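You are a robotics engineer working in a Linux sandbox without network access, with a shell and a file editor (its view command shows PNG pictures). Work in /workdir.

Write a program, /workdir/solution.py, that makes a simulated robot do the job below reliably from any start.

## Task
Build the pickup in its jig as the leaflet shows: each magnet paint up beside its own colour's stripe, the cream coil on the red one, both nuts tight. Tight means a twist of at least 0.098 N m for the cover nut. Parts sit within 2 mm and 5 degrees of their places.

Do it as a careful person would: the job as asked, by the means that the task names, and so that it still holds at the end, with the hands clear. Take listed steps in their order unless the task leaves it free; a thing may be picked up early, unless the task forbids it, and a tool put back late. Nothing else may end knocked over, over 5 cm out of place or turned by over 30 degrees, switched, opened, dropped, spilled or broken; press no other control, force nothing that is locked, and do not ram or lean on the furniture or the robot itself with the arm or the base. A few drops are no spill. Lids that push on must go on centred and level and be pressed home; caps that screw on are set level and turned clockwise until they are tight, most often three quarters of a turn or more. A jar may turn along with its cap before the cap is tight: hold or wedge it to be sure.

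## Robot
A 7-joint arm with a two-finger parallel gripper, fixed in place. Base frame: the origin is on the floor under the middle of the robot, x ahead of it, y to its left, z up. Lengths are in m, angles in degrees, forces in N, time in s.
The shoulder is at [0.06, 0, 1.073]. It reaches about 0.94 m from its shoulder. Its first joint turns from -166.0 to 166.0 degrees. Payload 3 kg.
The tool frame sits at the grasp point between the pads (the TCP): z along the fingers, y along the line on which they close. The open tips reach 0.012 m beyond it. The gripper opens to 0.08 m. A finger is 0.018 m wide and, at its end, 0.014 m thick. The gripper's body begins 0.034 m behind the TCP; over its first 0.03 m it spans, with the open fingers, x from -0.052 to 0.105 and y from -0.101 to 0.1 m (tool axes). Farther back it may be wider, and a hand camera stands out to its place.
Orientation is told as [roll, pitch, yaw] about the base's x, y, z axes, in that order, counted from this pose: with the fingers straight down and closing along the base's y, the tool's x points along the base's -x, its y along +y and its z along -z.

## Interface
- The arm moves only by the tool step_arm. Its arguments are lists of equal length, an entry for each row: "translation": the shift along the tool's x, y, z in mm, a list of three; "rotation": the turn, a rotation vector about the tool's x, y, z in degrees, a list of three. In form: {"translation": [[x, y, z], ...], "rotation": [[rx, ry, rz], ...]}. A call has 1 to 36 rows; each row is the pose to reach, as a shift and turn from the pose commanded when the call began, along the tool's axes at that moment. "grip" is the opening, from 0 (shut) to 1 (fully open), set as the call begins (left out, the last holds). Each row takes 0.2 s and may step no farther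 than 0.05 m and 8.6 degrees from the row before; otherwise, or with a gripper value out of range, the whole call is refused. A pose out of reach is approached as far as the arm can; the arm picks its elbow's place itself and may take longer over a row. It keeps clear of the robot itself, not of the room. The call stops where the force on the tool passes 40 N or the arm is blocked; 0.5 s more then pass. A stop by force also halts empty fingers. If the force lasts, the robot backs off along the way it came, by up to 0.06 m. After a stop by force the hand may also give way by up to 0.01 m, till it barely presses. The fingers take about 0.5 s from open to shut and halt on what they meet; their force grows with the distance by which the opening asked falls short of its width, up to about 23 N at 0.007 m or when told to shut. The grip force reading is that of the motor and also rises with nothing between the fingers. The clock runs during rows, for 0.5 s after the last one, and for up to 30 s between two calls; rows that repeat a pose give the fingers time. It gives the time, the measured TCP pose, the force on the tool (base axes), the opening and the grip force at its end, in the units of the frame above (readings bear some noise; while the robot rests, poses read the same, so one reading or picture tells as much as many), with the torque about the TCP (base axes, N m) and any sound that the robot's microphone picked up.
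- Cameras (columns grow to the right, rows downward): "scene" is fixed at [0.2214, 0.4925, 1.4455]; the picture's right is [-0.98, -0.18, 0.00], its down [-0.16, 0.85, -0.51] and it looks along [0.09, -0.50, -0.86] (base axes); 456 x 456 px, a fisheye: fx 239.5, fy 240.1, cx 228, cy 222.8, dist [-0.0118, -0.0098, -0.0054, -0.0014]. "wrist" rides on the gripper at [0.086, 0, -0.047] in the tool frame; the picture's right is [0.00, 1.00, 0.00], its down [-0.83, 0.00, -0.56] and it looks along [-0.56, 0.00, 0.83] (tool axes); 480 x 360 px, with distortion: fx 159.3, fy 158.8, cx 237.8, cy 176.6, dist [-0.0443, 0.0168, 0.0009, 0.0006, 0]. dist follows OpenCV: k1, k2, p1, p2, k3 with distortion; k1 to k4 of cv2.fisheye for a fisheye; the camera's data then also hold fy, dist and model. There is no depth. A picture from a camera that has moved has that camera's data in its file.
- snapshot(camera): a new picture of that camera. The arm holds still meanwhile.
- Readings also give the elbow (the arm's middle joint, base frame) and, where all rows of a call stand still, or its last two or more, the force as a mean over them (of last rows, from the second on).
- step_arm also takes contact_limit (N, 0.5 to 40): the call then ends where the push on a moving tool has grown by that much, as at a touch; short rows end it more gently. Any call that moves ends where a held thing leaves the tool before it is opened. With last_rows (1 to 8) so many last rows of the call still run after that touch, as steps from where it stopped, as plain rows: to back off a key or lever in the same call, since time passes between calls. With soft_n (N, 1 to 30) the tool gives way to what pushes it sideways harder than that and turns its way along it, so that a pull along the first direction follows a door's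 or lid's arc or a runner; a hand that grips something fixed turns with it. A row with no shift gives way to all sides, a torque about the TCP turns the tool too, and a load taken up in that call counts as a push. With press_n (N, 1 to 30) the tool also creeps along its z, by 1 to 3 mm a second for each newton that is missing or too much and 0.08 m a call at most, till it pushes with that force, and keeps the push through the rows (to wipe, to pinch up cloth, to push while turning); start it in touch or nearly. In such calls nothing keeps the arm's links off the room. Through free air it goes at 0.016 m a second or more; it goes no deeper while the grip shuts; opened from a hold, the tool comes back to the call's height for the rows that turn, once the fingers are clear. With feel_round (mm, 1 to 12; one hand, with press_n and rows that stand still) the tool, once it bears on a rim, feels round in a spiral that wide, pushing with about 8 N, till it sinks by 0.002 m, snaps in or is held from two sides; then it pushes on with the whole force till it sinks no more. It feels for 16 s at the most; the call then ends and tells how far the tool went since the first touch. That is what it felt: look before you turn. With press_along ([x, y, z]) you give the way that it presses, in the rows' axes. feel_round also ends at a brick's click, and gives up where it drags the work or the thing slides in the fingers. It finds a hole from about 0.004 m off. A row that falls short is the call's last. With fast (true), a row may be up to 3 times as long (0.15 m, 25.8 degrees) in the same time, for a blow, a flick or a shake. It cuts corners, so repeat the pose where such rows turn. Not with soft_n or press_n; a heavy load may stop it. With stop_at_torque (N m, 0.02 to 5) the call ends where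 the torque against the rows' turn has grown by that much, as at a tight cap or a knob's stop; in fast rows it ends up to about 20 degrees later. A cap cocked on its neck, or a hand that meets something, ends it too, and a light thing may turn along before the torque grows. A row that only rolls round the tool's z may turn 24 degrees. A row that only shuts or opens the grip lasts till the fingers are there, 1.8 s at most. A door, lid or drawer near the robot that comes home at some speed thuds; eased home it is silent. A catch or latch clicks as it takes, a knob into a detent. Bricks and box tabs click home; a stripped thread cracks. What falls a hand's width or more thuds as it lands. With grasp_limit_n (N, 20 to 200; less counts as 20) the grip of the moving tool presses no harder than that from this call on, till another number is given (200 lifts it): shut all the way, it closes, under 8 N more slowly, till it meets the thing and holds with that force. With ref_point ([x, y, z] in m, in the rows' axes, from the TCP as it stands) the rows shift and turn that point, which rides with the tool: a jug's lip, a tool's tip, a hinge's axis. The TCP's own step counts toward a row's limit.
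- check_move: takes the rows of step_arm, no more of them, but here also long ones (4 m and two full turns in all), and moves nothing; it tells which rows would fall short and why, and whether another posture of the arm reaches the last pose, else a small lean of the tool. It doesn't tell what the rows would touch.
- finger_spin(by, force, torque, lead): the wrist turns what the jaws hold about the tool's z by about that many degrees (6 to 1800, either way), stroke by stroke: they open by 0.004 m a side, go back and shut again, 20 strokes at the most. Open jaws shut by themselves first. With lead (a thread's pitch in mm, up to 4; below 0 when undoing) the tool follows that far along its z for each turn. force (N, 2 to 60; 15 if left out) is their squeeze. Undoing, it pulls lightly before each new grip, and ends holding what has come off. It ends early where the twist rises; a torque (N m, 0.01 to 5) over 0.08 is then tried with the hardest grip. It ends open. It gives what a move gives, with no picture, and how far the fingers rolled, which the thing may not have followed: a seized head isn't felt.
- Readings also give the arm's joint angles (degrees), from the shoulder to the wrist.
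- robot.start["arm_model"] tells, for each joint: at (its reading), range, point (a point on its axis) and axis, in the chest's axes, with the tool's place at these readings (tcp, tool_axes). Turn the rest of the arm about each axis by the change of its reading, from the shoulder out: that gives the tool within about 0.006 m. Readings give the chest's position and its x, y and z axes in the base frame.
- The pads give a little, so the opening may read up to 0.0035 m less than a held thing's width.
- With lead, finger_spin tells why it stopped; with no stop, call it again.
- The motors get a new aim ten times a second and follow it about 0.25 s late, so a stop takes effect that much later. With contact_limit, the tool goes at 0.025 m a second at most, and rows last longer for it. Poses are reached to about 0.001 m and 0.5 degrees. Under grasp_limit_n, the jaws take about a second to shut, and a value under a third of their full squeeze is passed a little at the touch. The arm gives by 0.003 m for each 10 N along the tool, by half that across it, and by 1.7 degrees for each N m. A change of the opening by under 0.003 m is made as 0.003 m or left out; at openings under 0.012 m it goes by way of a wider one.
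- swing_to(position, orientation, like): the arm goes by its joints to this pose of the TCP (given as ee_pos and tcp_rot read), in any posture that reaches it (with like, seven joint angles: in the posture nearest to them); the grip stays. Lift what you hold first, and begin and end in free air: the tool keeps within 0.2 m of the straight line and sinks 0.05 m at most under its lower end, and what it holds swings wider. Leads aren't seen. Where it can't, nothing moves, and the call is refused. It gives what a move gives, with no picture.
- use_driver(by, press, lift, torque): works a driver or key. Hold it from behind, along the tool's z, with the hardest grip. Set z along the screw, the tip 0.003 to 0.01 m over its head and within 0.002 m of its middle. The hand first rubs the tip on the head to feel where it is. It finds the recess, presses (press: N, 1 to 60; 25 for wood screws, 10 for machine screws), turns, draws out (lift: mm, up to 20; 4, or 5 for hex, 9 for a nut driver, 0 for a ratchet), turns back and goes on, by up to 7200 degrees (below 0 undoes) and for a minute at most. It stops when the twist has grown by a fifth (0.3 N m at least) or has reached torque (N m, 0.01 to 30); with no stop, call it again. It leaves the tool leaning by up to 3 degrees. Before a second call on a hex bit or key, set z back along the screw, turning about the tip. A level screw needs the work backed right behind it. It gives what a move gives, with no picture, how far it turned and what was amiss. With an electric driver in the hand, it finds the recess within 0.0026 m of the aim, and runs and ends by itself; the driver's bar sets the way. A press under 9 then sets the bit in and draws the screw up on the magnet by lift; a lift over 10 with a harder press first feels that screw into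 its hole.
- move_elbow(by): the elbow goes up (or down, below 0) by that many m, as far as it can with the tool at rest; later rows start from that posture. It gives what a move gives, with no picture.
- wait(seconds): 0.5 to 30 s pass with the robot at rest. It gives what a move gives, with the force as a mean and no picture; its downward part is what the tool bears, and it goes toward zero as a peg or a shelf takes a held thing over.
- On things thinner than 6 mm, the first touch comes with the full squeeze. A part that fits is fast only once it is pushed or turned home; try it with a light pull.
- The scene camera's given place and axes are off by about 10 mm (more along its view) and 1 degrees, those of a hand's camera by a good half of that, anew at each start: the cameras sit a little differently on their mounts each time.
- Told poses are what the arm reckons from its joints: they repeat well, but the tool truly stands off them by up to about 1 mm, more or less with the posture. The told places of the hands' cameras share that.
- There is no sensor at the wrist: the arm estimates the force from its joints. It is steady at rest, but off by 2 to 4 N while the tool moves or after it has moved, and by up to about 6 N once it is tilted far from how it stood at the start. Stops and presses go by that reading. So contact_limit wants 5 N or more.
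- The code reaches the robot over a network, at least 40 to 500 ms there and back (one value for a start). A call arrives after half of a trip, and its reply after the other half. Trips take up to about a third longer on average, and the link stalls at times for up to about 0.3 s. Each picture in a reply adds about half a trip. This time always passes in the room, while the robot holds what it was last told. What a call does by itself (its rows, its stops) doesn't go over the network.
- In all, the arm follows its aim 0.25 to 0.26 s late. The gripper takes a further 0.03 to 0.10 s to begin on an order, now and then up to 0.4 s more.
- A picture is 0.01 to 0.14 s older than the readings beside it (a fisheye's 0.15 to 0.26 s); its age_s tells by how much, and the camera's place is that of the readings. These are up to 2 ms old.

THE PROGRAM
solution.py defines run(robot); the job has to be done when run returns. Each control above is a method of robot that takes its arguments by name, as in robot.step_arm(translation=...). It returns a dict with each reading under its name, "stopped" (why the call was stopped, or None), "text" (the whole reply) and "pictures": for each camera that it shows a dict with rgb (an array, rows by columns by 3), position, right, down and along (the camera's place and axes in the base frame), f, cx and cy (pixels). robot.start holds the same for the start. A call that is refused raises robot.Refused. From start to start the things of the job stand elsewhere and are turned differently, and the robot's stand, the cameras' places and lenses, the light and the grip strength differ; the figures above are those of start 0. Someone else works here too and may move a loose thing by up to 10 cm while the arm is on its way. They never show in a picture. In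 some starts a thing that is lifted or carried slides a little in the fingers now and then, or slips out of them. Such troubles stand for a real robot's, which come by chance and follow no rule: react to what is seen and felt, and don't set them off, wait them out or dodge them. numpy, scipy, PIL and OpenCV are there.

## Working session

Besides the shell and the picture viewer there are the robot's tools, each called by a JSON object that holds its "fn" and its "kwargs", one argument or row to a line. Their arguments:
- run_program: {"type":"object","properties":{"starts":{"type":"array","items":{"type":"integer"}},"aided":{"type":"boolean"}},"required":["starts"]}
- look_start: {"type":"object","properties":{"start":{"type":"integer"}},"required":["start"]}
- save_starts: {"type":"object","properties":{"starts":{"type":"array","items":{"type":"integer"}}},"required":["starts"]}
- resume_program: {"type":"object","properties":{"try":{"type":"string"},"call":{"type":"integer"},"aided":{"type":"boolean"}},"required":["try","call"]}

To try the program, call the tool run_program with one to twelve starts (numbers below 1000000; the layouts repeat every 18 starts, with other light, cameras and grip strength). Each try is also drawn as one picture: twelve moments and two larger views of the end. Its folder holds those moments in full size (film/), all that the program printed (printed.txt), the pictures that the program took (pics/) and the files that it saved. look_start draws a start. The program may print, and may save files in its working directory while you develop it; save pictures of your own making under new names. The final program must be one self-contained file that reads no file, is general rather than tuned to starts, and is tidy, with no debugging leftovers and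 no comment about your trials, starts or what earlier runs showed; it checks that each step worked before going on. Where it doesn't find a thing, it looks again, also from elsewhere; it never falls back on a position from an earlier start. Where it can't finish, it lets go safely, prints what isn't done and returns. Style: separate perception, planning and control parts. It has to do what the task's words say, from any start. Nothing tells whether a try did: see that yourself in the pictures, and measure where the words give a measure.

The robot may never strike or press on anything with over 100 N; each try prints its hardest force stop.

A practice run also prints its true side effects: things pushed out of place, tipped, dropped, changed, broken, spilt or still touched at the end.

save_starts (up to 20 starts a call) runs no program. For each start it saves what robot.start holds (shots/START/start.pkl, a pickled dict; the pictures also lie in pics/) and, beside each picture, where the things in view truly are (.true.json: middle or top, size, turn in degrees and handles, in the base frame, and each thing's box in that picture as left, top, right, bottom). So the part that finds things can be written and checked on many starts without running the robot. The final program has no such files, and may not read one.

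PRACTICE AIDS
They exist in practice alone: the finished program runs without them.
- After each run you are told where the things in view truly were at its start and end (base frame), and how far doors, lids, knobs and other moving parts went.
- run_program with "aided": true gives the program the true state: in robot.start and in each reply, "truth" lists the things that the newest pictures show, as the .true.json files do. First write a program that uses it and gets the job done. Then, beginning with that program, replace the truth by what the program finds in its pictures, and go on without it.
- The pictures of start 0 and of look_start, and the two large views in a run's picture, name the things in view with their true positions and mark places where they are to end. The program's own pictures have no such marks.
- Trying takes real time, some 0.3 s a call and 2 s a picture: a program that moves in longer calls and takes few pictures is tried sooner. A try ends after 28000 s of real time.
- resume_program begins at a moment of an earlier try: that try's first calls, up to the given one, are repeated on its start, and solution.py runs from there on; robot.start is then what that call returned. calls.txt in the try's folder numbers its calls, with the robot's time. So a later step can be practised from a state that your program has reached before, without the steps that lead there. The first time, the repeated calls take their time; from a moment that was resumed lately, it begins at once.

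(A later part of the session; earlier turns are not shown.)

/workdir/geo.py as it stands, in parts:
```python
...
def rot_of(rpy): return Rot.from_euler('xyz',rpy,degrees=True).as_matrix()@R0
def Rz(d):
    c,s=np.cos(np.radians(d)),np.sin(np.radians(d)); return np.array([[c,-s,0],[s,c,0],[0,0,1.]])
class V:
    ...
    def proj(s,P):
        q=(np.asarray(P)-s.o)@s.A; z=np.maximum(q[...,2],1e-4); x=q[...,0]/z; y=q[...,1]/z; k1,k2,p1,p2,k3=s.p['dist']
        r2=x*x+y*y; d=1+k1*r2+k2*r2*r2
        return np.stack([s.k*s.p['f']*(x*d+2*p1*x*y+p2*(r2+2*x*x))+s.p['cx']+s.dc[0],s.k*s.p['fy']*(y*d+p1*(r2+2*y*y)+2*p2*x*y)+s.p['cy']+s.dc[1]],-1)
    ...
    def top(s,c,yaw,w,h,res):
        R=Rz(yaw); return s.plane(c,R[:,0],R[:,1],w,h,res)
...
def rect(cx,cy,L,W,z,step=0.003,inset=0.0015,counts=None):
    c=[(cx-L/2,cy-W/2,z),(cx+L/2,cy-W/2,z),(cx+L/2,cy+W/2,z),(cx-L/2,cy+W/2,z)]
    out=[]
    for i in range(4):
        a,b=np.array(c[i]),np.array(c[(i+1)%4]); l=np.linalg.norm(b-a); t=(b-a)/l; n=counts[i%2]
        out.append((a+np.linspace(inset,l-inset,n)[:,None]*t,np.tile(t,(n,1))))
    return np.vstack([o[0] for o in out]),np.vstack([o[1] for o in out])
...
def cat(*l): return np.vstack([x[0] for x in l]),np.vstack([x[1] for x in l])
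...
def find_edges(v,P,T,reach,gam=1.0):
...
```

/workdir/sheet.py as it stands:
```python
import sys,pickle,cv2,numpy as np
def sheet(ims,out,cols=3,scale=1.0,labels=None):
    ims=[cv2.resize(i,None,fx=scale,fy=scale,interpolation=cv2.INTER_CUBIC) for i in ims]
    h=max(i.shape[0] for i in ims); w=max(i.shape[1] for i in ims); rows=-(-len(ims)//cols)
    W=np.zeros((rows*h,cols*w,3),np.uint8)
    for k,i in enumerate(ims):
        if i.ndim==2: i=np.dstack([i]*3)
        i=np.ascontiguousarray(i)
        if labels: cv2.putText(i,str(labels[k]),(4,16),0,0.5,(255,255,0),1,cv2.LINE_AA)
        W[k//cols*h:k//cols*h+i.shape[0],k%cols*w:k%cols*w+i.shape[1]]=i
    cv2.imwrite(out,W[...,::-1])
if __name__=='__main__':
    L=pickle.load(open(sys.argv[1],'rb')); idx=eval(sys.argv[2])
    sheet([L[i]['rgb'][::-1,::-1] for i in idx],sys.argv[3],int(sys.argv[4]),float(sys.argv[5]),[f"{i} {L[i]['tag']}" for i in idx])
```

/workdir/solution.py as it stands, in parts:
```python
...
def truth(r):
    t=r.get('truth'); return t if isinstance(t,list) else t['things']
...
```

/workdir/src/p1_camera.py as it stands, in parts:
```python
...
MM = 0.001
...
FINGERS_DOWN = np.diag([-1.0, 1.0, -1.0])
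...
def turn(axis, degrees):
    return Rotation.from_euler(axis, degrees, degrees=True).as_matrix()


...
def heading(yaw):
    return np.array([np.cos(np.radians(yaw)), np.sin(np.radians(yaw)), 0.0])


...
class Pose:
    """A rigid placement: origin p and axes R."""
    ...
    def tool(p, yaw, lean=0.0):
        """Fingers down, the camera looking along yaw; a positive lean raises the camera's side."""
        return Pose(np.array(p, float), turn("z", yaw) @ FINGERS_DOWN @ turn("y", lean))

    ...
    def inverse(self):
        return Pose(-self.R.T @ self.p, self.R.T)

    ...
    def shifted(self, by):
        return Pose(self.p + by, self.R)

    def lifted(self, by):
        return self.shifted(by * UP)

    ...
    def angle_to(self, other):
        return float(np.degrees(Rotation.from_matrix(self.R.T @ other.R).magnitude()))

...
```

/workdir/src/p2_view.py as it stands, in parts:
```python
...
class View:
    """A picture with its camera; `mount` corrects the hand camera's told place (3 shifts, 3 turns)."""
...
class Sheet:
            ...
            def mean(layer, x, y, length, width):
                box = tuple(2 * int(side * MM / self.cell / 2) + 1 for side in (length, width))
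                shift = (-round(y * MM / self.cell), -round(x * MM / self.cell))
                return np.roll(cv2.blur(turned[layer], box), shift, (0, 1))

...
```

```bash
cd /workdir; cat > src/p7_arm.py <<'E'
# ======================================================================================
# Control: the arm
# ======================================================================================

class Arm:
    """Moves the tool through poses given in the frame that the hand camera's readings define."""

    def __init__(self, robot):
        self.robot = robot
        self.reply = robot.start
        self.mount = np.zeros(6)
        self.aim = self.reading()
        self.view = View(robot.start["pictures"]["wrist"])
        self.offset = self.view.tool.p - self.aim.p
        self.twist = np.eye(3)

    def reading(self):
        return Pose(np.array(self.reply["ee_pos"], float), turn("xyz", self.reply["tcp_rot"]) @ FINGERS_DOWN)

    @property
    def pose(self):
        """Where the tool is told to be."""
        return Pose(self.aim.p + self.offset, self.twist @ self.aim.R)

    @property
    def gap(self):
        return self.reply["finger_gap"]

    def look(self):
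        picture = self.robot.snapshot(camera="wrist")["pictures"]["wrist"]
        self.view = View(picture, self.mount, self.gap)
        return self.view

    def follow(self, poses, **options):
        """Runs one row for each pose; False if the arm stopped on the way or fell short."""
        for first in range(0, len(poses), 36):
            aims = [Pose(pose.p - self.offset, self.twist.T @ pose.R) for pose in poses[first:first + 36]]
            rows = [self.aim.inverse() @ aim for aim in aims]
            self.reply = self.robot.step_arm(
                translation=[(row.p / MM).tolist() for row in rows],
                rotation=[Rotation.from_matrix(row.R).as_rotvec(degrees=True).tolist() for row in rows], **options)
            reached = self.reading()
            if self.reply["stopped"] or np.linalg.norm(reached.p - aims[-1].p) > 12 * MM:
                self.aim = reached
                return False
            self.aim = aims[-1]
        return True

    @staticmethod
    def line(start, end, step=0.03, turn_step=7.0):
        swing = Rotation.from_matrix(start.R.T @ end.R).as_rotvec()
        count = int(np.ceil(max(np.linalg.norm(end.p - start.p) / step, start.angle_to(end) / turn_step, 1e-6)))
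        return [Pose(start.p + (end.p - start.p) * k / count, start.R @ Rotation.from_rotvec(swing * k / count).as_matrix())
                for k in range(1, count + 1)]

    def move(self, target, step=0.03, **options):
        return self.follow(self.line(self.pose, target, step), **options)
E
cat > dbg.py <<'E'
import pickle
LOG=[]
class Tap:
    """Development wrapper: keeps every picture with the truth."""
    def __init__(s,robot): s.r=robot; s.start=robot.start; s.Refused=robot.Refused; s.last=robot.start; s.n=0; s.tag=''
    def __getattr__(s,name):
        f=getattr(s.r,name)
        def g(**kw):
            r=f(**kw)
            if name!='check_move': s.n+=1
            if name=='snapshot':
                p=dict(r['pictures'][kw['camera']]); p.update(tag=s.tag,truth=r.get('truth'),gap=s.last['finger_gap'],ee_pos=s.last['ee_pos'],tcp_rot=s.last['tcp_rot'],call=s.n); LOG.append(p)
            elif 'ee_pos' in r: s.last=r
            return r
        return g
def dump(): pickle.dump(LOG,open('log.pkl','wb'))
E
cat src/p1_camera.py src/p2_view.py src/p7_arm.py dbg.py > solution.py; cat >> solution.py <<'E'
def wiggle(t,amp,n,per):
    o=[]
    for k in range(n):
        r=amp*(1-(k+1)/n); a=2*np.pi*k/per
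        o.append(t.shifted(r*np.array([np.cos(a),np.sin(a),0.0])))
    return o
def run(robot):
    a=Arm(robot); rng=np.random.default_rng(0)
    a.move(Pose.tool([0.33,0.47,0.88],45)); a.move(Pose.tool([0.33,0.47,0.88],-45))
    for name in ('plain','descend','w2_16_4','w1.5_24_6','w+desc','desc_slow'):
        E=[]
        for i in range(8):
            t=Pose.tool(np.array([0.34,0.47,0.82])+rng.uniform(-0.02,0.02,3)*[1,1,0],-45)
            an=rng.uniform(0,360); s=t.shifted(heading(an)*0.05).lifted(0.03)
            P=a.line(a.pose,s)+[s]
            if name=='plain': P+=a.line(s,t)+[t]
            if name=='descend': P+=a.line(s,t.lifted(0.03))+a.line(t.lifted(0.03),t,0.01)+[t]
            if name=='desc_slow': P+=a.line(s,t.lifted(0.03))+a.line(t.lifted(0.03),t.lifted(0.01),0.01)+a.line(t.lifted(0.01),t,0.001)+[t]
            if name=='w2_16_4': P+=a.line(s,t)+wiggle(t,0.002,16,4)
            if name=='w1.5_24_6': P+=a.line(s,t)+wiggle(t,0.0015,24,6)
            if name=='w+desc': P+=a.line(s,t.lifted(0.01))+wiggle(t.lifted(0.01),0.002,16,4)+a.line(t.lifted(0.01),t,0.002)+[t]
            a.follow(P); v=a.look()
            E.append(np.r_[(v.tool.p-t.p)*1000,Rotation.from_matrix(v.tool.R@t.R.T).as_rotvec(degrees=True)])
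        print(name,np.round(np.mean(E,0),2),np.round(np.std(E,0),2))
E
```

```text
(no output)
```

{"fn": "run_program", "kwargs": {
  "starts": [1,19]
}}

```text
start 1: the program ran to its end; ended at 263 s after 98 calls; force stops 0; side effects: none; picture: runs/006_start1/film.png
truly, at the start (base frame, m): baseplate middle [0.262, 0.376, 0.758], turned -153.0 degrees; red magnet middle [0.202, 0.631, 0.757], turned -42.0 degrees; cream coil middle [0.36, 0.245, 0.747], turned 34.0 degrees; blue magnet middle [0.238, 0.672, 0.757], turned -42.0 degrees; black coil middle [0.523, 0.336, 0.747], turned -173.0 degrees; pole piece middle [0.148, 0.387, 0.75], turned -150.0 degrees; pole piece middle [0.385, 0.626, 0.75], turned -118.0 degrees; pole piece middle [0.292, 0.581, 0.75], turned 114.0 degrees; pole piece middle [0.129, 0.772, 0.75], turned 140.0 degrees; pole piece middle [0.369, 0.567, 0.75], turned -177.0 degrees; pole piece middle [0.107, 0.457, 0.75], turned 2.0 degrees; pole piece middle [0.325, 0.508, 0.762], turned 40.0 degrees; pole piece middle [0.139, 0.626, 0.75], turned 107.0 degrees; pole piece middle [0.384, 0.561, 0.745], turned 139.0 degrees; pickup cover middle [0.458, 0.498, 0.748], turned 129.0 degrees; cover nut middle [0.467, 0.399, 0.745], turned 127.0 degrees
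truly, at the end (base frame, m): baseplate middle [0.262, 0.376, 0.758], turned -153.0 degrees; red magnet middle [0.202, 0.631, 0.757], turned -42.0 degrees; cream coil middle [0.36, 0.245, 0.747], turned 34.0 degrees; black coil middle [0.523, 0.336, 0.747], turned -173.0 degrees; pole piece middle [0.385, 0.626, 0.75], turned -118.0 degrees; pole piece middle [0.292, 0.581, 0.75], turned 114.0 degrees; pole piece middle [0.369, 0.567, 0.75], turned -177.0 degrees; pole piece middle [0.325, 0.508, 0.762], turned 40.0 degrees; pole piece middle [0.384, 0.561, 0.745], turned 139.0 degrees; pickup cover middle [0.458, 0.498, 0.748], turned 129.0 degrees; cover nut middle [0.467, 0.399, 0.745], turned 127.0 degrees; cover nut middle [0.677, 0.363, 0.745], turned 78.0 degrees; pole holder middle [0.147, 0.557, 0.748], turned -45.0 degrees; magnet rest middle [0.22, 0.652, 0.747], turned -42.0 degrees; pickup leaflet middle [0.502, 0.726, 0.873], turned -53.0 degrees; burnt valve middle [0.587, 0.209, 0.786], turned -45.0 degrees
plain [-0.15 -0.31 -0.12  0.15 -0.04 -0.02] [0.2  0.25 0.21 0.01 0.01 0.01]
descend [-0.07 -0.36 -0.19  0.16 -0.04 -0.02] [0.31 0.33 0.24 0.01 0.01 0.01]
w2_16_4 [-0.09 -0.17 -0.14  0.16 -0.04 -0.02] [0.23 0.29 0.15 0.01 0.01 0.01]
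w1.5_24_6 [-0.02 -0.12 -0.1   0.15 -0.04 -0.02] [0.2  0.3  0.19 0.01 0.01 0.01]
w+desc [-0.06 -0.36  0.15  0.16 -0.04 -0.02] [0.22 0.26 0.24 0.01 0.01 0.01]
desc_slow [-0.09 -0.16 -0.04  0.16 -0.04 -0.02] [0.31 0.32 0.13 0.   0.01 0.01]

start 19: the program ran to its end; ended at 232 s after 98 calls; force stops 0; side effects: none; picture: runs/006_start19/film.png
truly, at the start (base frame, m): baseplate middle [0.262, 0.376, 0.758], turned -153.0 degrees; red magnet middle [0.202, 0.631, 0.757], turned -42.0 degrees; cream coil middle [0.36, 0.245, 0.747], turned 34.0 degrees; blue magnet middle [0.238, 0.672, 0.757], turned -42.0 degrees; black coil middle [0.523, 0.336, 0.747], turned -173.0 degrees; pole piece middle [0.129, 0.772, 0.75], turned 140.0 degrees; pole piece middle [0.017, 0.636, 0.75], turned 35.0 degrees; pickup cover middle [0.458, 0.498, 0.748], turned 129.0 degrees; pole holder middle [0.147, 0.557, 0.748], turned -45.0 degrees
truly, at the end (base frame, m): baseplate middle [0.262, 0.376, 0.758], turned -153.0 degrees; red magnet middle [0.202, 0.631, 0.757], turned -42.0 degrees; cream coil middle [0.36, 0.245, 0.747], turned 34.0 degrees; blue magnet middle [0.238, 0.672, 0.757], turned -42.0 degrees; black coil middle [0.523, 0.336, 0.747], turned -173.0 degrees; pole piece middle [0.385, 0.626, 0.75], turned -118.0 degrees; pole piece middle [0.292, 0.581, 0.75], turned 114.0 degrees; pole piece middle [0.369, 0.567, 0.75], turned -177.0 degrees; pole piece middle [0.325, 0.508, 0.762], turned 40.0 degrees; pole piece middle [0.384, 0.561, 0.745], turned 139.0 degrees; pickup cover middle [0.458, 0.498, 0.748], turned 129.0 degrees; cover nut middle [0.467, 0.399, 0.745], turned 127.0 degrees; cover nut middle [0.677, 0.363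, 0.745], turned 78.0 degrees; pole holder middle [0.147, 0.557, 0.748], turned -45.0 degrees; magnet rest middle [0.22, 0.652, 0.747], turned -42.0 degrees; pickup leaflet middle [0.502, 0.726, 0.873], turned -53.0 degrees
plain [-0.12 -0.35  0.03  0.05  0.05 -0.09] [0.22 0.24 0.27 0.01 0.01 0.01]
descend [ 0.06 -0.27 -0.11  0.05  0.05 -0.1 ] [0.23 0.2  0.29 0.01 0.01 0.01]
w2_16_4 [ 0.02 -0.08 -0.06  0.04  0.05 -0.1 ] [0.3  0.2  0.24 0.01 0.01 0.01]
w1.5_24_6 [ 0.11 -0.18 -0.05  0.04  0.05 -0.1 ] [0.22 0.21 0.15 0.01 0.01 0.01]
w+desc [-0.07 -0.22  0.14  0.04  0.05 -0.1 ] [0.21 0.28 0.22 0.01 0.01 0.01]
desc_slow [ 0.04  0.03  0.05  0.05  0.06 -0.1 ] [0.28 0.22 0.28 0.01 0.01 0.01]
```

```bash
cd /workdir; cat > t4.py <<'E'
from geo import *
L=pickle.load(open('runs/005_start1/log.pkl','rb')); x=np.load('x1.npy')
ref=V(L[6],x[:6]); r=0.0002
def sh(p):
    v=V(p,x[:6]); v.o=ref.o; v.A=ref.A
    return cv2.GaussianBlur(v.top([0.36,0.245,0.754],0,0.055,0.045,r).astype(np.float32).mean(2),(0,0),2)
a=sh(L[6])
for p in L[5:17]:
    w=np.eye(2,3,dtype=np.float32); cc,w=cv2.findTransformECC(a,sh(p),w,cv2.MOTION_TRANSLATION)
    print(p['tag'],'true move',np.round(-w[:,2]*[1,-1]*0.2,2),'told',np.round((p['position']-L[6]['position'])*1000,2),p['ee_pos'])
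E
python3 t4.py
```

```text
m true move [-0.08  0.  ] told [0.1 0.1 0. ] [0.3003, 0.2999, 0.7996]
m true move [-0. -0.] told [0. 0. 0.] [0.3003, 0.2999, 0.7996]
[0.3, 0, 0] true move [-0.01 -0.  ] told [0. 0. 0.] [0.2998, 0.2999, 0.7997]
[0.3, 0, 0] true move [-0.02 -0.01] told [0. 0. 0.] [0.2998, 0.2999, 0.7997]
[-0.3, 0, 0] true move [ 0.01 -0.01] told [0. 0. 0.] [0.2998, 0.2999, 0.7997]
[-0.3, 0, 0] true move [-0.01 -0.01] told [0. 0. 0.] [0.2998, 0.2999, 0.7997]
[0, 0.3, 0] true move [-0. -0.] told [0. 0. 0.] [0.2998, 0.2999, 0.7997]
[0, -0.3, 0] true move [-0.02 -0.01] told [0. 0. 0.] [0.2998, 0.2999, 0.7997]
[0, 0, -0.3] true move [ 0. -0.] told [0. 0. 0.] [0.2998, 0.2999, 0.7997]
[0, 0, 0.3] true move [-0.02 -0.02] told [0. 0. 0.] [0.2998, 0.2999, 0.7997]
[1, 0, 0] true move [0.78 0.37] told [ 0.7  0.6 -0.1] [0.3007, 0.3004, 0.7997]
[-1, 0, 0] true move [-0.02 -0.02] told [ 0.   0.2 -0.1] [0.2997, 0.3001, 0.7995]
```

```bash
cd /workdir; cat src/p1_camera.py src/p2_view.py src/p7_arm.py dbg.py > solution.py; cat >> solution.py <<'E'
def run(robot):
    a=Arm(robot); np.set_printoptions(suppress=True,linewidth=200)
    a.move(Pose.tool([0.33,0.47,0.88],45)); t=Pose.tool([0.33,0.47,0.82],20); a.move(t); a.move(t); v0=a.look().tool
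    for ax in range(3):
        E=[]
        for k in list(range(0,13))+[9,6,3,0]:
            d=np.zeros(3); d[ax]=k*0.00025
            a.move(t.shifted(d)); v=a.look().tool; E.append(np.round((v.p-v0.p)*1000,1))
        print('axis',ax); print(np.array(E).T)
    for ax in 'zx':
        E=[]
        for k in range(0,10):
            a.move(Pose(t.p,turn(ax,k*0.15)@t.R)); v=a.look().tool; E.append(np.r_[np.round((v.p-v0.p)*1000,1),np.round(Rotation.from_matrix(v.R@v0.R.T).as_rotvec(degrees=True),2)])
        print('rot',ax); print(np.array(E).T)
E
```

```text
(no output)
```

{"fn": "run_program", "kwargs": {
  "starts": [1],
  "aided": true
}}

```text
start 1: the program ran to its end; ended at 122 s after 146 calls; force stops 0; side effects: none; picture: runs/007_start1/film.png
truly, at the start (base frame, m): baseplate middle [0.262, 0.376, 0.758], turned -153.0 degrees; red magnet middle [0.202, 0.631, 0.757], turned -42.0 degrees; cream coil middle [0.36, 0.245, 0.747], turned 34.0 degrees; blue magnet middle [0.238, 0.672, 0.757], turned -42.0 degrees; black coil middle [0.523, 0.336, 0.747], turned -173.0 degrees; pole piece middle [0.148, 0.387, 0.75], turned -150.0 degrees; pole piece middle [0.385, 0.626, 0.75], turned -118.0 degrees; pole piece middle [0.292, 0.581, 0.75], turned 114.0 degrees; pole piece middle [0.129, 0.772, 0.75], turned 140.0 degrees; pole piece middle [0.369, 0.567, 0.75], turned -177.0 degrees; pole piece middle [0.107, 0.457, 0.75], turned 2.0 degrees; pole piece middle [0.325, 0.508, 0.762], turned 40.0 degrees; pole piece middle [0.139, 0.626, 0.75], turned 107.0 degrees; pole piece middle [0.384, 0.561, 0.745], turned 139.0 degrees; pickup cover middle [0.458, 0.498, 0.748], turned 129.0 degrees; cover nut middle [0.467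, 0.399, 0.745], turned 127.0 degrees
truly, at the end (base frame, m): baseplate middle [0.262, 0.376, 0.758], turned -153.0 degrees; red magnet middle [0.202, 0.631, 0.757], turned -42.0 degrees; cream coil middle [0.36, 0.245, 0.747], turned 34.0 degrees; blue magnet middle [0.238, 0.672, 0.757], turned -42.0 degrees; black coil middle [0.523, 0.336, 0.747], turned -173.0 degrees; pole piece middle [0.292, 0.581, 0.75], turned 114.0 degrees; pole piece middle [0.369, 0.567, 0.75], turned -177.0 degrees; pole piece middle [0.325, 0.508, 0.762], turned 40.0 degrees; pole piece middle [0.384, 0.561, 0.745], turned 139.0 degrees; pickup cover middle [0.458, 0.498, 0.748], turned 129.0 degrees; pole holder middle [0.147, 0.557, 0.748], turned -45.0 degrees; magnet rest middle [0.22, 0.652, 0.747], turned -42.0 degrees; pickup leaflet middle [0.502, 0.726, 0.873], turned -53.0 degrees; burnt valve middle [0.587, 0.209, 0.786], turned -45.0 degrees; valve holder middle [0.587, 0.209, 0.75], turned -41.0 degrees
axis 0
[[ 0.   0.   0.   0.   0.   0.   1.4  1.4  1.4  1.4  1.4  1.4  2.5  1.3  1.3  0.1 -0.8]
 [-0.  -0.  -0.  -0.  -0.  -0.  -0.5 -0.5 -0.5 -0.5 -0.5 -0.5 -0.1 -0.4 -0.4 -0.  -0.6]
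 [-0.  -0.  -0.  -0.  -0.  -0.   0.2  0.2  0.2  0.2  0.2  0.2  0.1 -0.  -0.  -0.1  0.1]]
axis 1
[[-0.8 -0.8 -0.8 -0.6 -0.6 -0.5 -0.5 -0.5 -0.8 -0.7 -0.7 -0.3 -0.3 -0.3 -0.1 -0.5 -0.5]
 [-0.6 -0.6 -0.6  0.7  0.7  0.7  0.7  0.7  1.7  1.7  1.8  2.2  2.2  2.2  1.1 -0.3 -0.2]
 [ 0.1  0.1  0.1 -0.1 -0.1 -0.1 -0.1 -0.1 -0.1 -0.1 -0.1  0.1 -0.  -0.   0.2 -0.  -0.1]]
axis 2
[[-0.5 -0.5 -0.5 -0.3 -0.3 -0.3 -0.3 -0.3 -0.3 -0.3 -0.3 -0.3 -0.3 -0.3 -0.3 -0.3 -0.3]
 [-0.2 -0.2 -0.2 -0.5 -0.4 -0.4 -0.4 -0.4 -0.4 -0.4 -0.4 -0.4 -0.3 -0.6 -0.3 -0.3 -0.5]
 [-0.1 -0.1 -0.1  1.   1.   1.   1.   1.9  1.9  1.9  1.9  1.9  3.1  1.7  0.9  0.9 -0. ]]
rot z
[[-0.3  -0.3  -0.3  -0.3  -0.4  -0.3  -0.3  -0.4  -0.4  -0.4 ]
 [-0.6  -0.5  -0.5  -0.5  -0.5  -0.5  -0.5  -0.4  -0.4  -0.4 ]
 [-0.   -0.   -0.   -0.   -0.2  -0.2  -0.2  -0.1  -0.1  -0.1 ]
 [ 0.    0.01  0.01  0.01 -0.01 -0.01 -0.01 -0.   -0.   -0.  ]
 [ 0.01  0.01  0.01  0.01  0.01  0.01  0.01  0.01  0.01  0.01]
 [-0.   -0.   -0.   -0.    0.5   0.5   0.5   1.    1.    1.  ]]
rot x
[[-0.3  -0.3  -0.3  -0.3  -0.3  -0.3  -0.3  -0.3  -0.3  -0.3 ]
 [-0.5  -0.5  -0.6  -0.6  -0.6  -0.6  -0.8  -0.8  -0.8  -0.8 ]
 [-0.1  -0.1   0.1   0.    0.    0.   -0.   -0.   -0.   -0.  ]
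 [-0.01 -0.01  0.43  0.42  0.42  0.42  1.11  1.11  1.11  1.11]
 [ 0.03  0.03  0.27  0.27  0.27  0.27  0.07  0.07  0.07  0.07]
 [-0.01 -0.   -0.01 -0.01 -0.01 -0.01 -0.02 -0.02 -0.02 -0.02]]
```

```bash
cd /workdir; cat src/p1_camera.py src/p2_view.py src/p7_arm.py dbg.py > solution.py; cat >> solution.py <<'E'
def run(robot):
    robot=Tap(robot); a=Arm(robot)
    a.move(Pose.tool([0.37,0.49,0.88],45)); t=Pose.tool([0.37,0.49,0.80],45); a.move(t); a.move(t); a.look()
    for ax in range(3):
        for k in list(range(0,22))+list(range(20,-1,-2)):
            d=np.zeros(3); d[ax]=k*0.00015*(1 if ax<2 else -1)
            a.move(t@Pose(d)); robot.tag=f's{ax} {k*0.15:.2f}'; a.look()
    for rx,ry in ((0,0),(1,0),(1,0),(0,1),(0,1),(-2,0),(0,-2),(0.5,-0.5),(0.5,-0.5),(0,0)):
        lean=Pose(np.zeros(3),Rotation.from_rotvec([rx,ry,0],degrees=True).as_matrix())
        p1=t@lean; p2=p1@Pose(np.array([0,0,-0.015])); p3=Pose(p2.p,t.R); t=p3@Pose(np.array([0,0,0.015]))
        a.follow([p1,p1,p2,p2,p3,p3,t,t]); robot.tag=f'v {rx} {ry}'; a.look()
    dump()
E
cat > t5.py <<'E'
from geo import *
import sys
L=pickle.load(open(sys.argv[1],'rb')); x=np.load('x1.npy')
P,T=cat(rect(0,-.043,.12,.01,0,counts=(40,6)),rect(0,.043,.12,.01,0,counts=(40,6))); R=Rz(x[12]); P=P@R.T+x[9:12]; T=T@R.T
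ref=V(L[0],x[:6]); Rt=rot_of([0,0,45]); out={}; d0=None
for p in L:
    v=V(p,x[:6]); m,n,s=find_edges(v,P,T,2.5); told=v.o.copy(); v.o=ref.o; v.A=ref.A
    d=least_squares(lambda d:((v.proj(P-d/1000)-m)*n).sum(1)[s>8],np.zeros(3),loss='soft_l1',f_scale=0.3).x
    if d0 is None: d0=d
    out.setdefault(p['tag'][:2],[]).append((p['tag'][2:],Rt.T@(d-d0),Rt.T@(told-ref.o)*1000))
for k,l in out.items():
    if k.startswith('s'):
        ax=int(k[1]); print(k,' '.join(f"{t}:{d[ax]:.2f}/{e[ax]:.1f}" for t,d,e in l)); print('  others',np.round(np.ptp([d for _,d,_ in l],axis=0),2))
    else:
        for t,d,e in l: print(k,t,np.round(d,2),np.round(e,2))
E
```

```text
(no output)
```

{"fn": "run_program", "kwargs": {
  "starts": [1],
  "aided": true
}}

```text
start 1: the program ran to its end; ended at 198 s after 222 calls; force stops 0; side effects: none; picture: runs/008_start1/film.png
truly, at the start (base frame, m): baseplate middle [0.262, 0.376, 0.758], turned -153.0 degrees; red magnet middle [0.202, 0.631, 0.757], turned -42.0 degrees; cream coil middle [0.36, 0.245, 0.747], turned 34.0 degrees; blue magnet middle [0.238, 0.672, 0.757], turned -42.0 degrees; black coil middle [0.523, 0.336, 0.747], turned -173.0 degrees; pole piece middle [0.148, 0.387, 0.75], turned -150.0 degrees; pole piece middle [0.385, 0.626, 0.75], turned -118.0 degrees; pole piece middle [0.292, 0.581, 0.75], turned 114.0 degrees; pole piece middle [0.129, 0.772, 0.75], turned 140.0 degrees; pole piece middle [0.369, 0.567, 0.75], turned -177.0 degrees; pole piece middle [0.107, 0.457, 0.75], turned 2.0 degrees; pole piece middle [0.325, 0.508, 0.762], turned 40.0 degrees; pole piece middle [0.139, 0.626, 0.75], turned 107.0 degrees; pole piece middle [0.384, 0.561, 0.745], turned 139.0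 degrees; pickup cover middle [0.458, 0.498, 0.748], turned 129.0 degrees; cover nut middle [0.467, 0.399, 0.745], turned 127.0 degrees
truly, at the end (base frame, m): baseplate middle [0.262, 0.376, 0.758], turned -153.0 degrees; red magnet middle [0.202, 0.631, 0.757], turned -42.0 degrees; cream coil middle [0.36, 0.245, 0.747], turned 34.0 degrees; blue magnet middle [0.238, 0.672, 0.757], turned -42.0 degrees; black coil middle [0.523, 0.336, 0.747], turned -173.0 degrees; pole piece middle [0.385, 0.626, 0.75], turned -118.0 degrees; pole piece middle [0.292, 0.581, 0.75], turned 114.0 degrees; pole piece middle [0.369, 0.567, 0.75], turned -177.0 degrees; pole piece middle [0.325, 0.508, 0.762], turned 40.0 degrees; pole piece middle [0.384, 0.561, 0.745], turned 139.0 degrees; pickup cover middle [0.458, 0.498, 0.748], turned 129.0 degrees; cover nut middle [0.467, 0.399, 0.745], turned 127.0 degrees; cover nut middle [0.677, 0.363, 0.745], turned 78.0 degrees; magnet rest middle [0.22, 0.652, 0.747], turned -42.0 degrees; pole holder middle [0.147, 0.557, 0.748], turned -45.0 degrees; pickup leaflet middle [0.502, 0.726, 0.873], turned -53.0 degrees
```

```bash
cd /workdir; python3 t5.py runs/008_start1/log.pkl
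```

```text
  [0. 0. 0.] [0. 0. 0.]
s0  0.00:0.01/0.1  0.15:0.01/0.1  0.30:0.00/0.1  0.45:0.01/0.1  0.60:0.00/0.1  0.75:0.00/0.1  0.90:0.01/0.1  1.05:1.00/1.2  1.20:1.01/1.3  1.35:1.01/1.2  1.50:1.03/1.3  1.65:1.02/1.3  1.80:1.02/1.3  1.95:1.02/1.3  2.10:1.02/1.3  2.25:1.60/1.8  2.40:1.60/1.8  2.55:1.61/1.8  2.70:1.61/1.8  2.85:2.56/2.8  3.00:2.59/2.7  3.15:2.57/2.7  3.00:2.56/2.7  2.70:2.59/2.7  2.40:1.62/1.6  2.10:1.61/1.6  1.80:1.62/1.6  1.50:1.04/0.9  1.20:1.01/0.9  0.90:0.40/0.5  0.60:0.39/0.4  0.30:-0.15/-0.1  0.00:-0.18/-0.1
  others [2.77 0.53 0.38]
s1  0.00:0.06/-0.1  0.15:0.03/-0.1  0.30:0.04/-0.1  0.45:1.01/1.0  0.60:0.98/1.0  0.75:0.99/1.0  0.90:0.98/1.0  1.05:1.00/1.0  1.20:0.98/1.0  1.35:0.99/1.0  1.50:1.91/2.0  1.65:1.92/2.0  1.80:1.93/2.0  1.95:1.93/2.0  2.10:1.93/2.1  2.25:1.93/2.0  2.40:1.91/2.0  2.55:2.88/3.0  2.70:2.87/3.0  2.85:2.88/3.0  3.00:2.88/3.0  3.15:2.87/3.0  3.00:2.88/3.0  2.70:2.88/3.0  2.40:2.88/3.0  2.10:1.88/1.6  1.80:1.90/1.7  1.50:1.91/1.7  1.20:1.91/1.7  0.90:0.91/0.7  0.60:0.92/0.7  0.30:0.90/0.7  0.00:-0.09/-0.2
  others [0.84 2.98 0.14]
s2  0.00:-0.03/-0.1  0.15:-0.04/-0.1  0.30:-0.04/-0.1  0.45:-0.04/-0.1  0.60:-0.03/-0.1  0.75:-0.03/-0.1  0.90:-1.04/-1.2  1.05:-0.99/-1.1  1.20:-1.00/-1.1  1.35:-1.02/-1.1  1.50:-1.01/-1.1  1.65:-1.00/-1.1  1.80:-1.01/-1.1  1.95:-1.01/-1.1  2.10:-1.00/-1.1  2.25:-2.01/-2.0  2.40:-1.96/-2.0  2.55:-1.98/-2.0  2.70:-1.98/-2.0  2.85:-1.98/-2.0  3.00:-1.97/-2.0  3.15:-1.98/-2.0  3.00:-2.00/-2.0  2.70:-2.00/-2.0  2.40:-1.98/-2.0  2.10:-1.98/-2.0  1.80:-0.98/-1.0  1.50:-0.96/-1.0  1.20:-0.96/-1.0  0.90:0.05/0.1  0.60:0.06/0.1  0.30:0.05/0.1  0.00:1.04/0.9
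  others [0.1  0.12 3.05]
v  0 0 [-0.72 -0.09  0.81] [-0.78 -0.49  0.7 ]
v  1 0 [-0.8   0.86  1.08] [-0.38  0.35  1.11]
v  1 0 [-1.    0.8   0.58] [-0.39  0.21  0.92]
v  0 1 [-0.67  0.55  0.9 ] [-0.23 -0.07  0.91]
v  0 1 [-1.44  0.34  0.37] [-1.22  0.07  0.61]
v  -2 0 [-1.26 -0.16  0.19] [-1.21 -0.35  0.1 ]
v  0 -2 [-0.88  0.28  0.41] [-0.51  0.07  0.61]
v  0.5 -0.5 [-0.61  0.57  0.14] [-0.3   0.28  0.41]
v  0.5 -0.5 [-0.33  0.42  0.82] [-0.02  0.14  1.01]
v  0 0 [-0.46  0.48  0.44] [-0.09  0.21  0.61]
```

```bash
cd /workdir; cat >> t5.py <<'E'
prev=None
for p in L:
    v=V(p,x[:6]); m,n,s=find_edges(v,P,T,2.5); told=v.o.copy(); A=v.A.copy(); v.o=ref.o
    d=least_squares(lambda d:((v.proj(P-d/1000)-m)*n).sum(1)[s>8],np.zeros(3),loss='soft_l1',f_scale=0.3).x
    d=Rt.T@(d-d0)
    if prev is None or np.abs(d-prev).max()>0.15 or p['tag'][0]=='v': print(p['tag'],np.round(d,2),'step',np.round(d-(prev if prev is not None else d),2),'told',np.round(Rt.T@(told-ref.o)*1000,1),'ee',np.round(Rt.T@(np.array(p['ee_pos'])-L[0]['ee_pos'])*1000,1),np.round(Rt.T@Rot.from_matrix(A@ref.A.T).as_rotvec(degrees=True),2),p['tcp_rot'])
    prev=d
E
python3 t5.py runs/008_start1/log.pkl | tail -n +18
```

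```text
 [0. 0. 0.] step [0. 0. 0.] told [0. 0. 0.] ee [0. 0. 0.] [0. 0. 0.] [0.0, 0.1, 44.9]
s0 1.05 [ 0.98  0.2  -0.03] step [ 0.98  0.23 -0.08] told [1.2 0.1 0. ] ee [1.1 0.2 0. ] [-0.02  0.02 -0.  ] [0.0, 0.1, 44.9]
s0 2.25 [1.57 0.11 0.16] step [ 0.58 -0.06  0.13] told [ 1.8 -0.1  0.2] ee [1.6 0.4 0. ] [-0.02  0.02  0.01] [0.0, 0.1, 44.9]
s0 2.85 [2.56 0.51 0.16] step [ 0.98  0.36 -0.02] told [2.8 0.4 0.2] ee [2.5 0.4 0. ] [ 0.01 -0.    0.  ] [0.0, 0.1, 44.9]
s0 2.40 [1.63 0.13 0.17] step [-0.96 -0.34  0.  ] told [ 1.6 -0.1  0.1] ee [1.7 0.  0.2] [-0.01 -0.01 -0.01] [0.0, 0.1, 44.9]
s0 1.50 [1.04 0.12 0.12] step [-0.59 -0.03 -0.04] told [ 0.9 -0.1  0. ] ee [ 1.1 -0.1  0.2] [-0.01 -0.   -0.02] [0.0, 0.1, 44.9]
s0 0.90 [0.4  0.08 0.01] step [-0.62 -0.02 -0.11] told [ 0.5 -0.1 -0.1] ee [ 0.7 -0.3  0.2] [-0.01  0.   -0.01] [0.0, 0.1, 44.9]
s0 0.30 [-0.16  0.07 -0.13] step [-0.55 -0.   -0.1 ] told [-0.1 -0.1 -0.2] ee [-0.3 -0.3  0. ] [-0.    0.   -0.01] [0.0, 0.1, 44.9]
s1 0.45 [-0.49  0.99 -0.08] step [-0.31  0.97  0.07] told [-0.3  1.  -0.3] ee [-0.5  1.2 -0.2] [-0.01  0.   -0.01] [0.0, 0.1, 44.9]
s1 1.50 [-0.67  1.88 -0.08] step [-0.18  0.91  0.04] told [-0.7  2.  -0.2] ee [-0.6  1.8 -0.2] [-0.02 -0.    0.  ] [0.0, 0.1, 44.9]
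s1 2.55 [-0.97  2.9  -0.06] step [-0.28  1.03  0.01] told [-1.   3.  -0.2] ee [-1.1  3.  -0.2] [ 0.01  0.01 -0.  ] [0.0, 0.1, 44.9]
s1 2.10 [-0.66  1.86 -0.12] step [ 0.33 -1.04 -0.04] told [-0.8  1.6 -0.1] ee [-0.4  1.8 -0.1] [-0.01  0.    0.  ] [0.0, 0.1, 44.9]
s1 0.90 [-0.44  0.87 -0.09] step [ 0.21 -1.01 -0.02] told [-0.4  0.7  0. ] ee [-0.4  0.8 -0.1] [-0.01  0.01 -0.01] [0.0, 0.1, 44.9]
s1 0.00 [-0.13 -0.09 -0.07] step [ 0.31 -0.95 -0.03] told [-0.1 -0.2 -0.2] ee [ 0.1 -0.2 -0.1] [ 0.01  0.   -0.01] [0.0, 0.1, 44.9]
s2 0.90 [-0.1  -0.16 -1.06] step [ 0.02 -0.09 -1.03] told [ 0.  -0.1 -1.2] ee [-0.1 -0.2 -1.4] [-0.02  0.02 -0.  ] [0.0, 0.1, 44.9]
s2 2.25 [-0.13 -0.16 -2.03] step [ 0.    0.01 -1.01] told [ 0.  0. -2.] ee [-0.1 -0.2 -2.1] [-0.01  0.01 -0.01] [0.0, 0.1, 44.9]
s2 1.80 [-0.1  -0.18 -0.99] step [ 0.03 -0.03  1.01] told [ 0.  -0.1 -1. ] ee [ 0.1 -0.2 -1.2] [-0.01  0.01  0.  ] [0.0, 0.1, 44.9]
s2 0.90 [-0.13 -0.17  0.04] step [-0.03  0.    1.01] told [ 0.  -0.3  0.1] ee [ 0.  -0.3 -0.1] [-0.01  0.01  0.  ] [0.0, 0.1, 44.9]
s2 0.00 [-0.   -0.23  1.06] step [ 0.11 -0.06  1.02] told [-0.1 -0.6  0.9] ee [ 0.  -0.3 -0.2] [-0.02 -0.01 -0.  ] [0.0, 0.1, 44.9]
v 0 0 [-0.7  -0.14  0.83] step [-0.7   0.1  -0.23] told [-0.8 -0.5  0.7] ee [-0.6 -0.3  0.9] [-0.02 -0.01  0.01] [0.0, 0.1, 44.9]
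v 1 0 [-0.6   0.73  1.31] step [0.1  0.86 0.48] told [-0.4  0.4  1.1] ee [-0.7  0.7  0.8] [-0.02 -0.15 -0.09] [0.0, 0.0, 45.0]
v 1 0 [-0.64  0.57  1.04] step [-0.04 -0.16 -0.27] told [-0.4  0.2  0.9] ee [-0.8  0.7  0.5] [-0.04 -0.28 -0.1 ] [0.0, -0.2, 45.0]
v 0 1 [-0.5   0.27  1.12] step [ 0.14 -0.3   0.08] told [-0.2 -0.1  0.9] ee [-0.6  0.4  0.5] [-0.09 -0.14 -0.09] [0.1, -0.1, 45.0]
v 0 1 [-1.29  0.07  0.57] step [-0.8  -0.2  -0.55] told [-1.2  0.1  0.6] ee [-1.3  0.3  0.4] [-0.08 -0.12 -0.11] [0.1, 0.0, 45.0]
v -2 0 [-1.22 -0.24  0.24] step [ 0.07 -0.31 -0.34] told [-1.2 -0.4  0.1] ee [-1.2 -0.2  0.1] [-0.02 -0.03 -0.05] [0.0, 0.1, 45.0]
v 0 -2 [-0.7   0.16  0.63] step [0.52 0.4  0.39] told [-0.5  0.1  0.6] ee [-0.7  0.1  0.3] [-0.04 -0.14 -0.03] [0.0, -0.1, 44.9]
v 0.5 -0.5 [-0.45  0.45  0.34] step [ 0.25  0.29 -0.29] told [-0.3  0.3  0.4] ee [-0.4  0.4  0. ] [-0.03 -0.13 -0.04] [0.0, 0.0, 45.0]
v 0.5 -0.5 [-0.17  0.3   1.02] step [ 0.28 -0.15  0.69] told [-0.   0.1  1. ] ee [-0.2  0.4  1. ] [-0.03 -0.13 -0.04] [0.0, 0.0, 45.0]
v 0 0 [-0.28  0.37  0.62] step [-0.11  0.07 -0.4 ] told [-0.1  0.2  0.6] ee [-0.2  0.4  0.6] [-0.03 -0.14 -0.04] [0.0, 0.0, 45.0]
```

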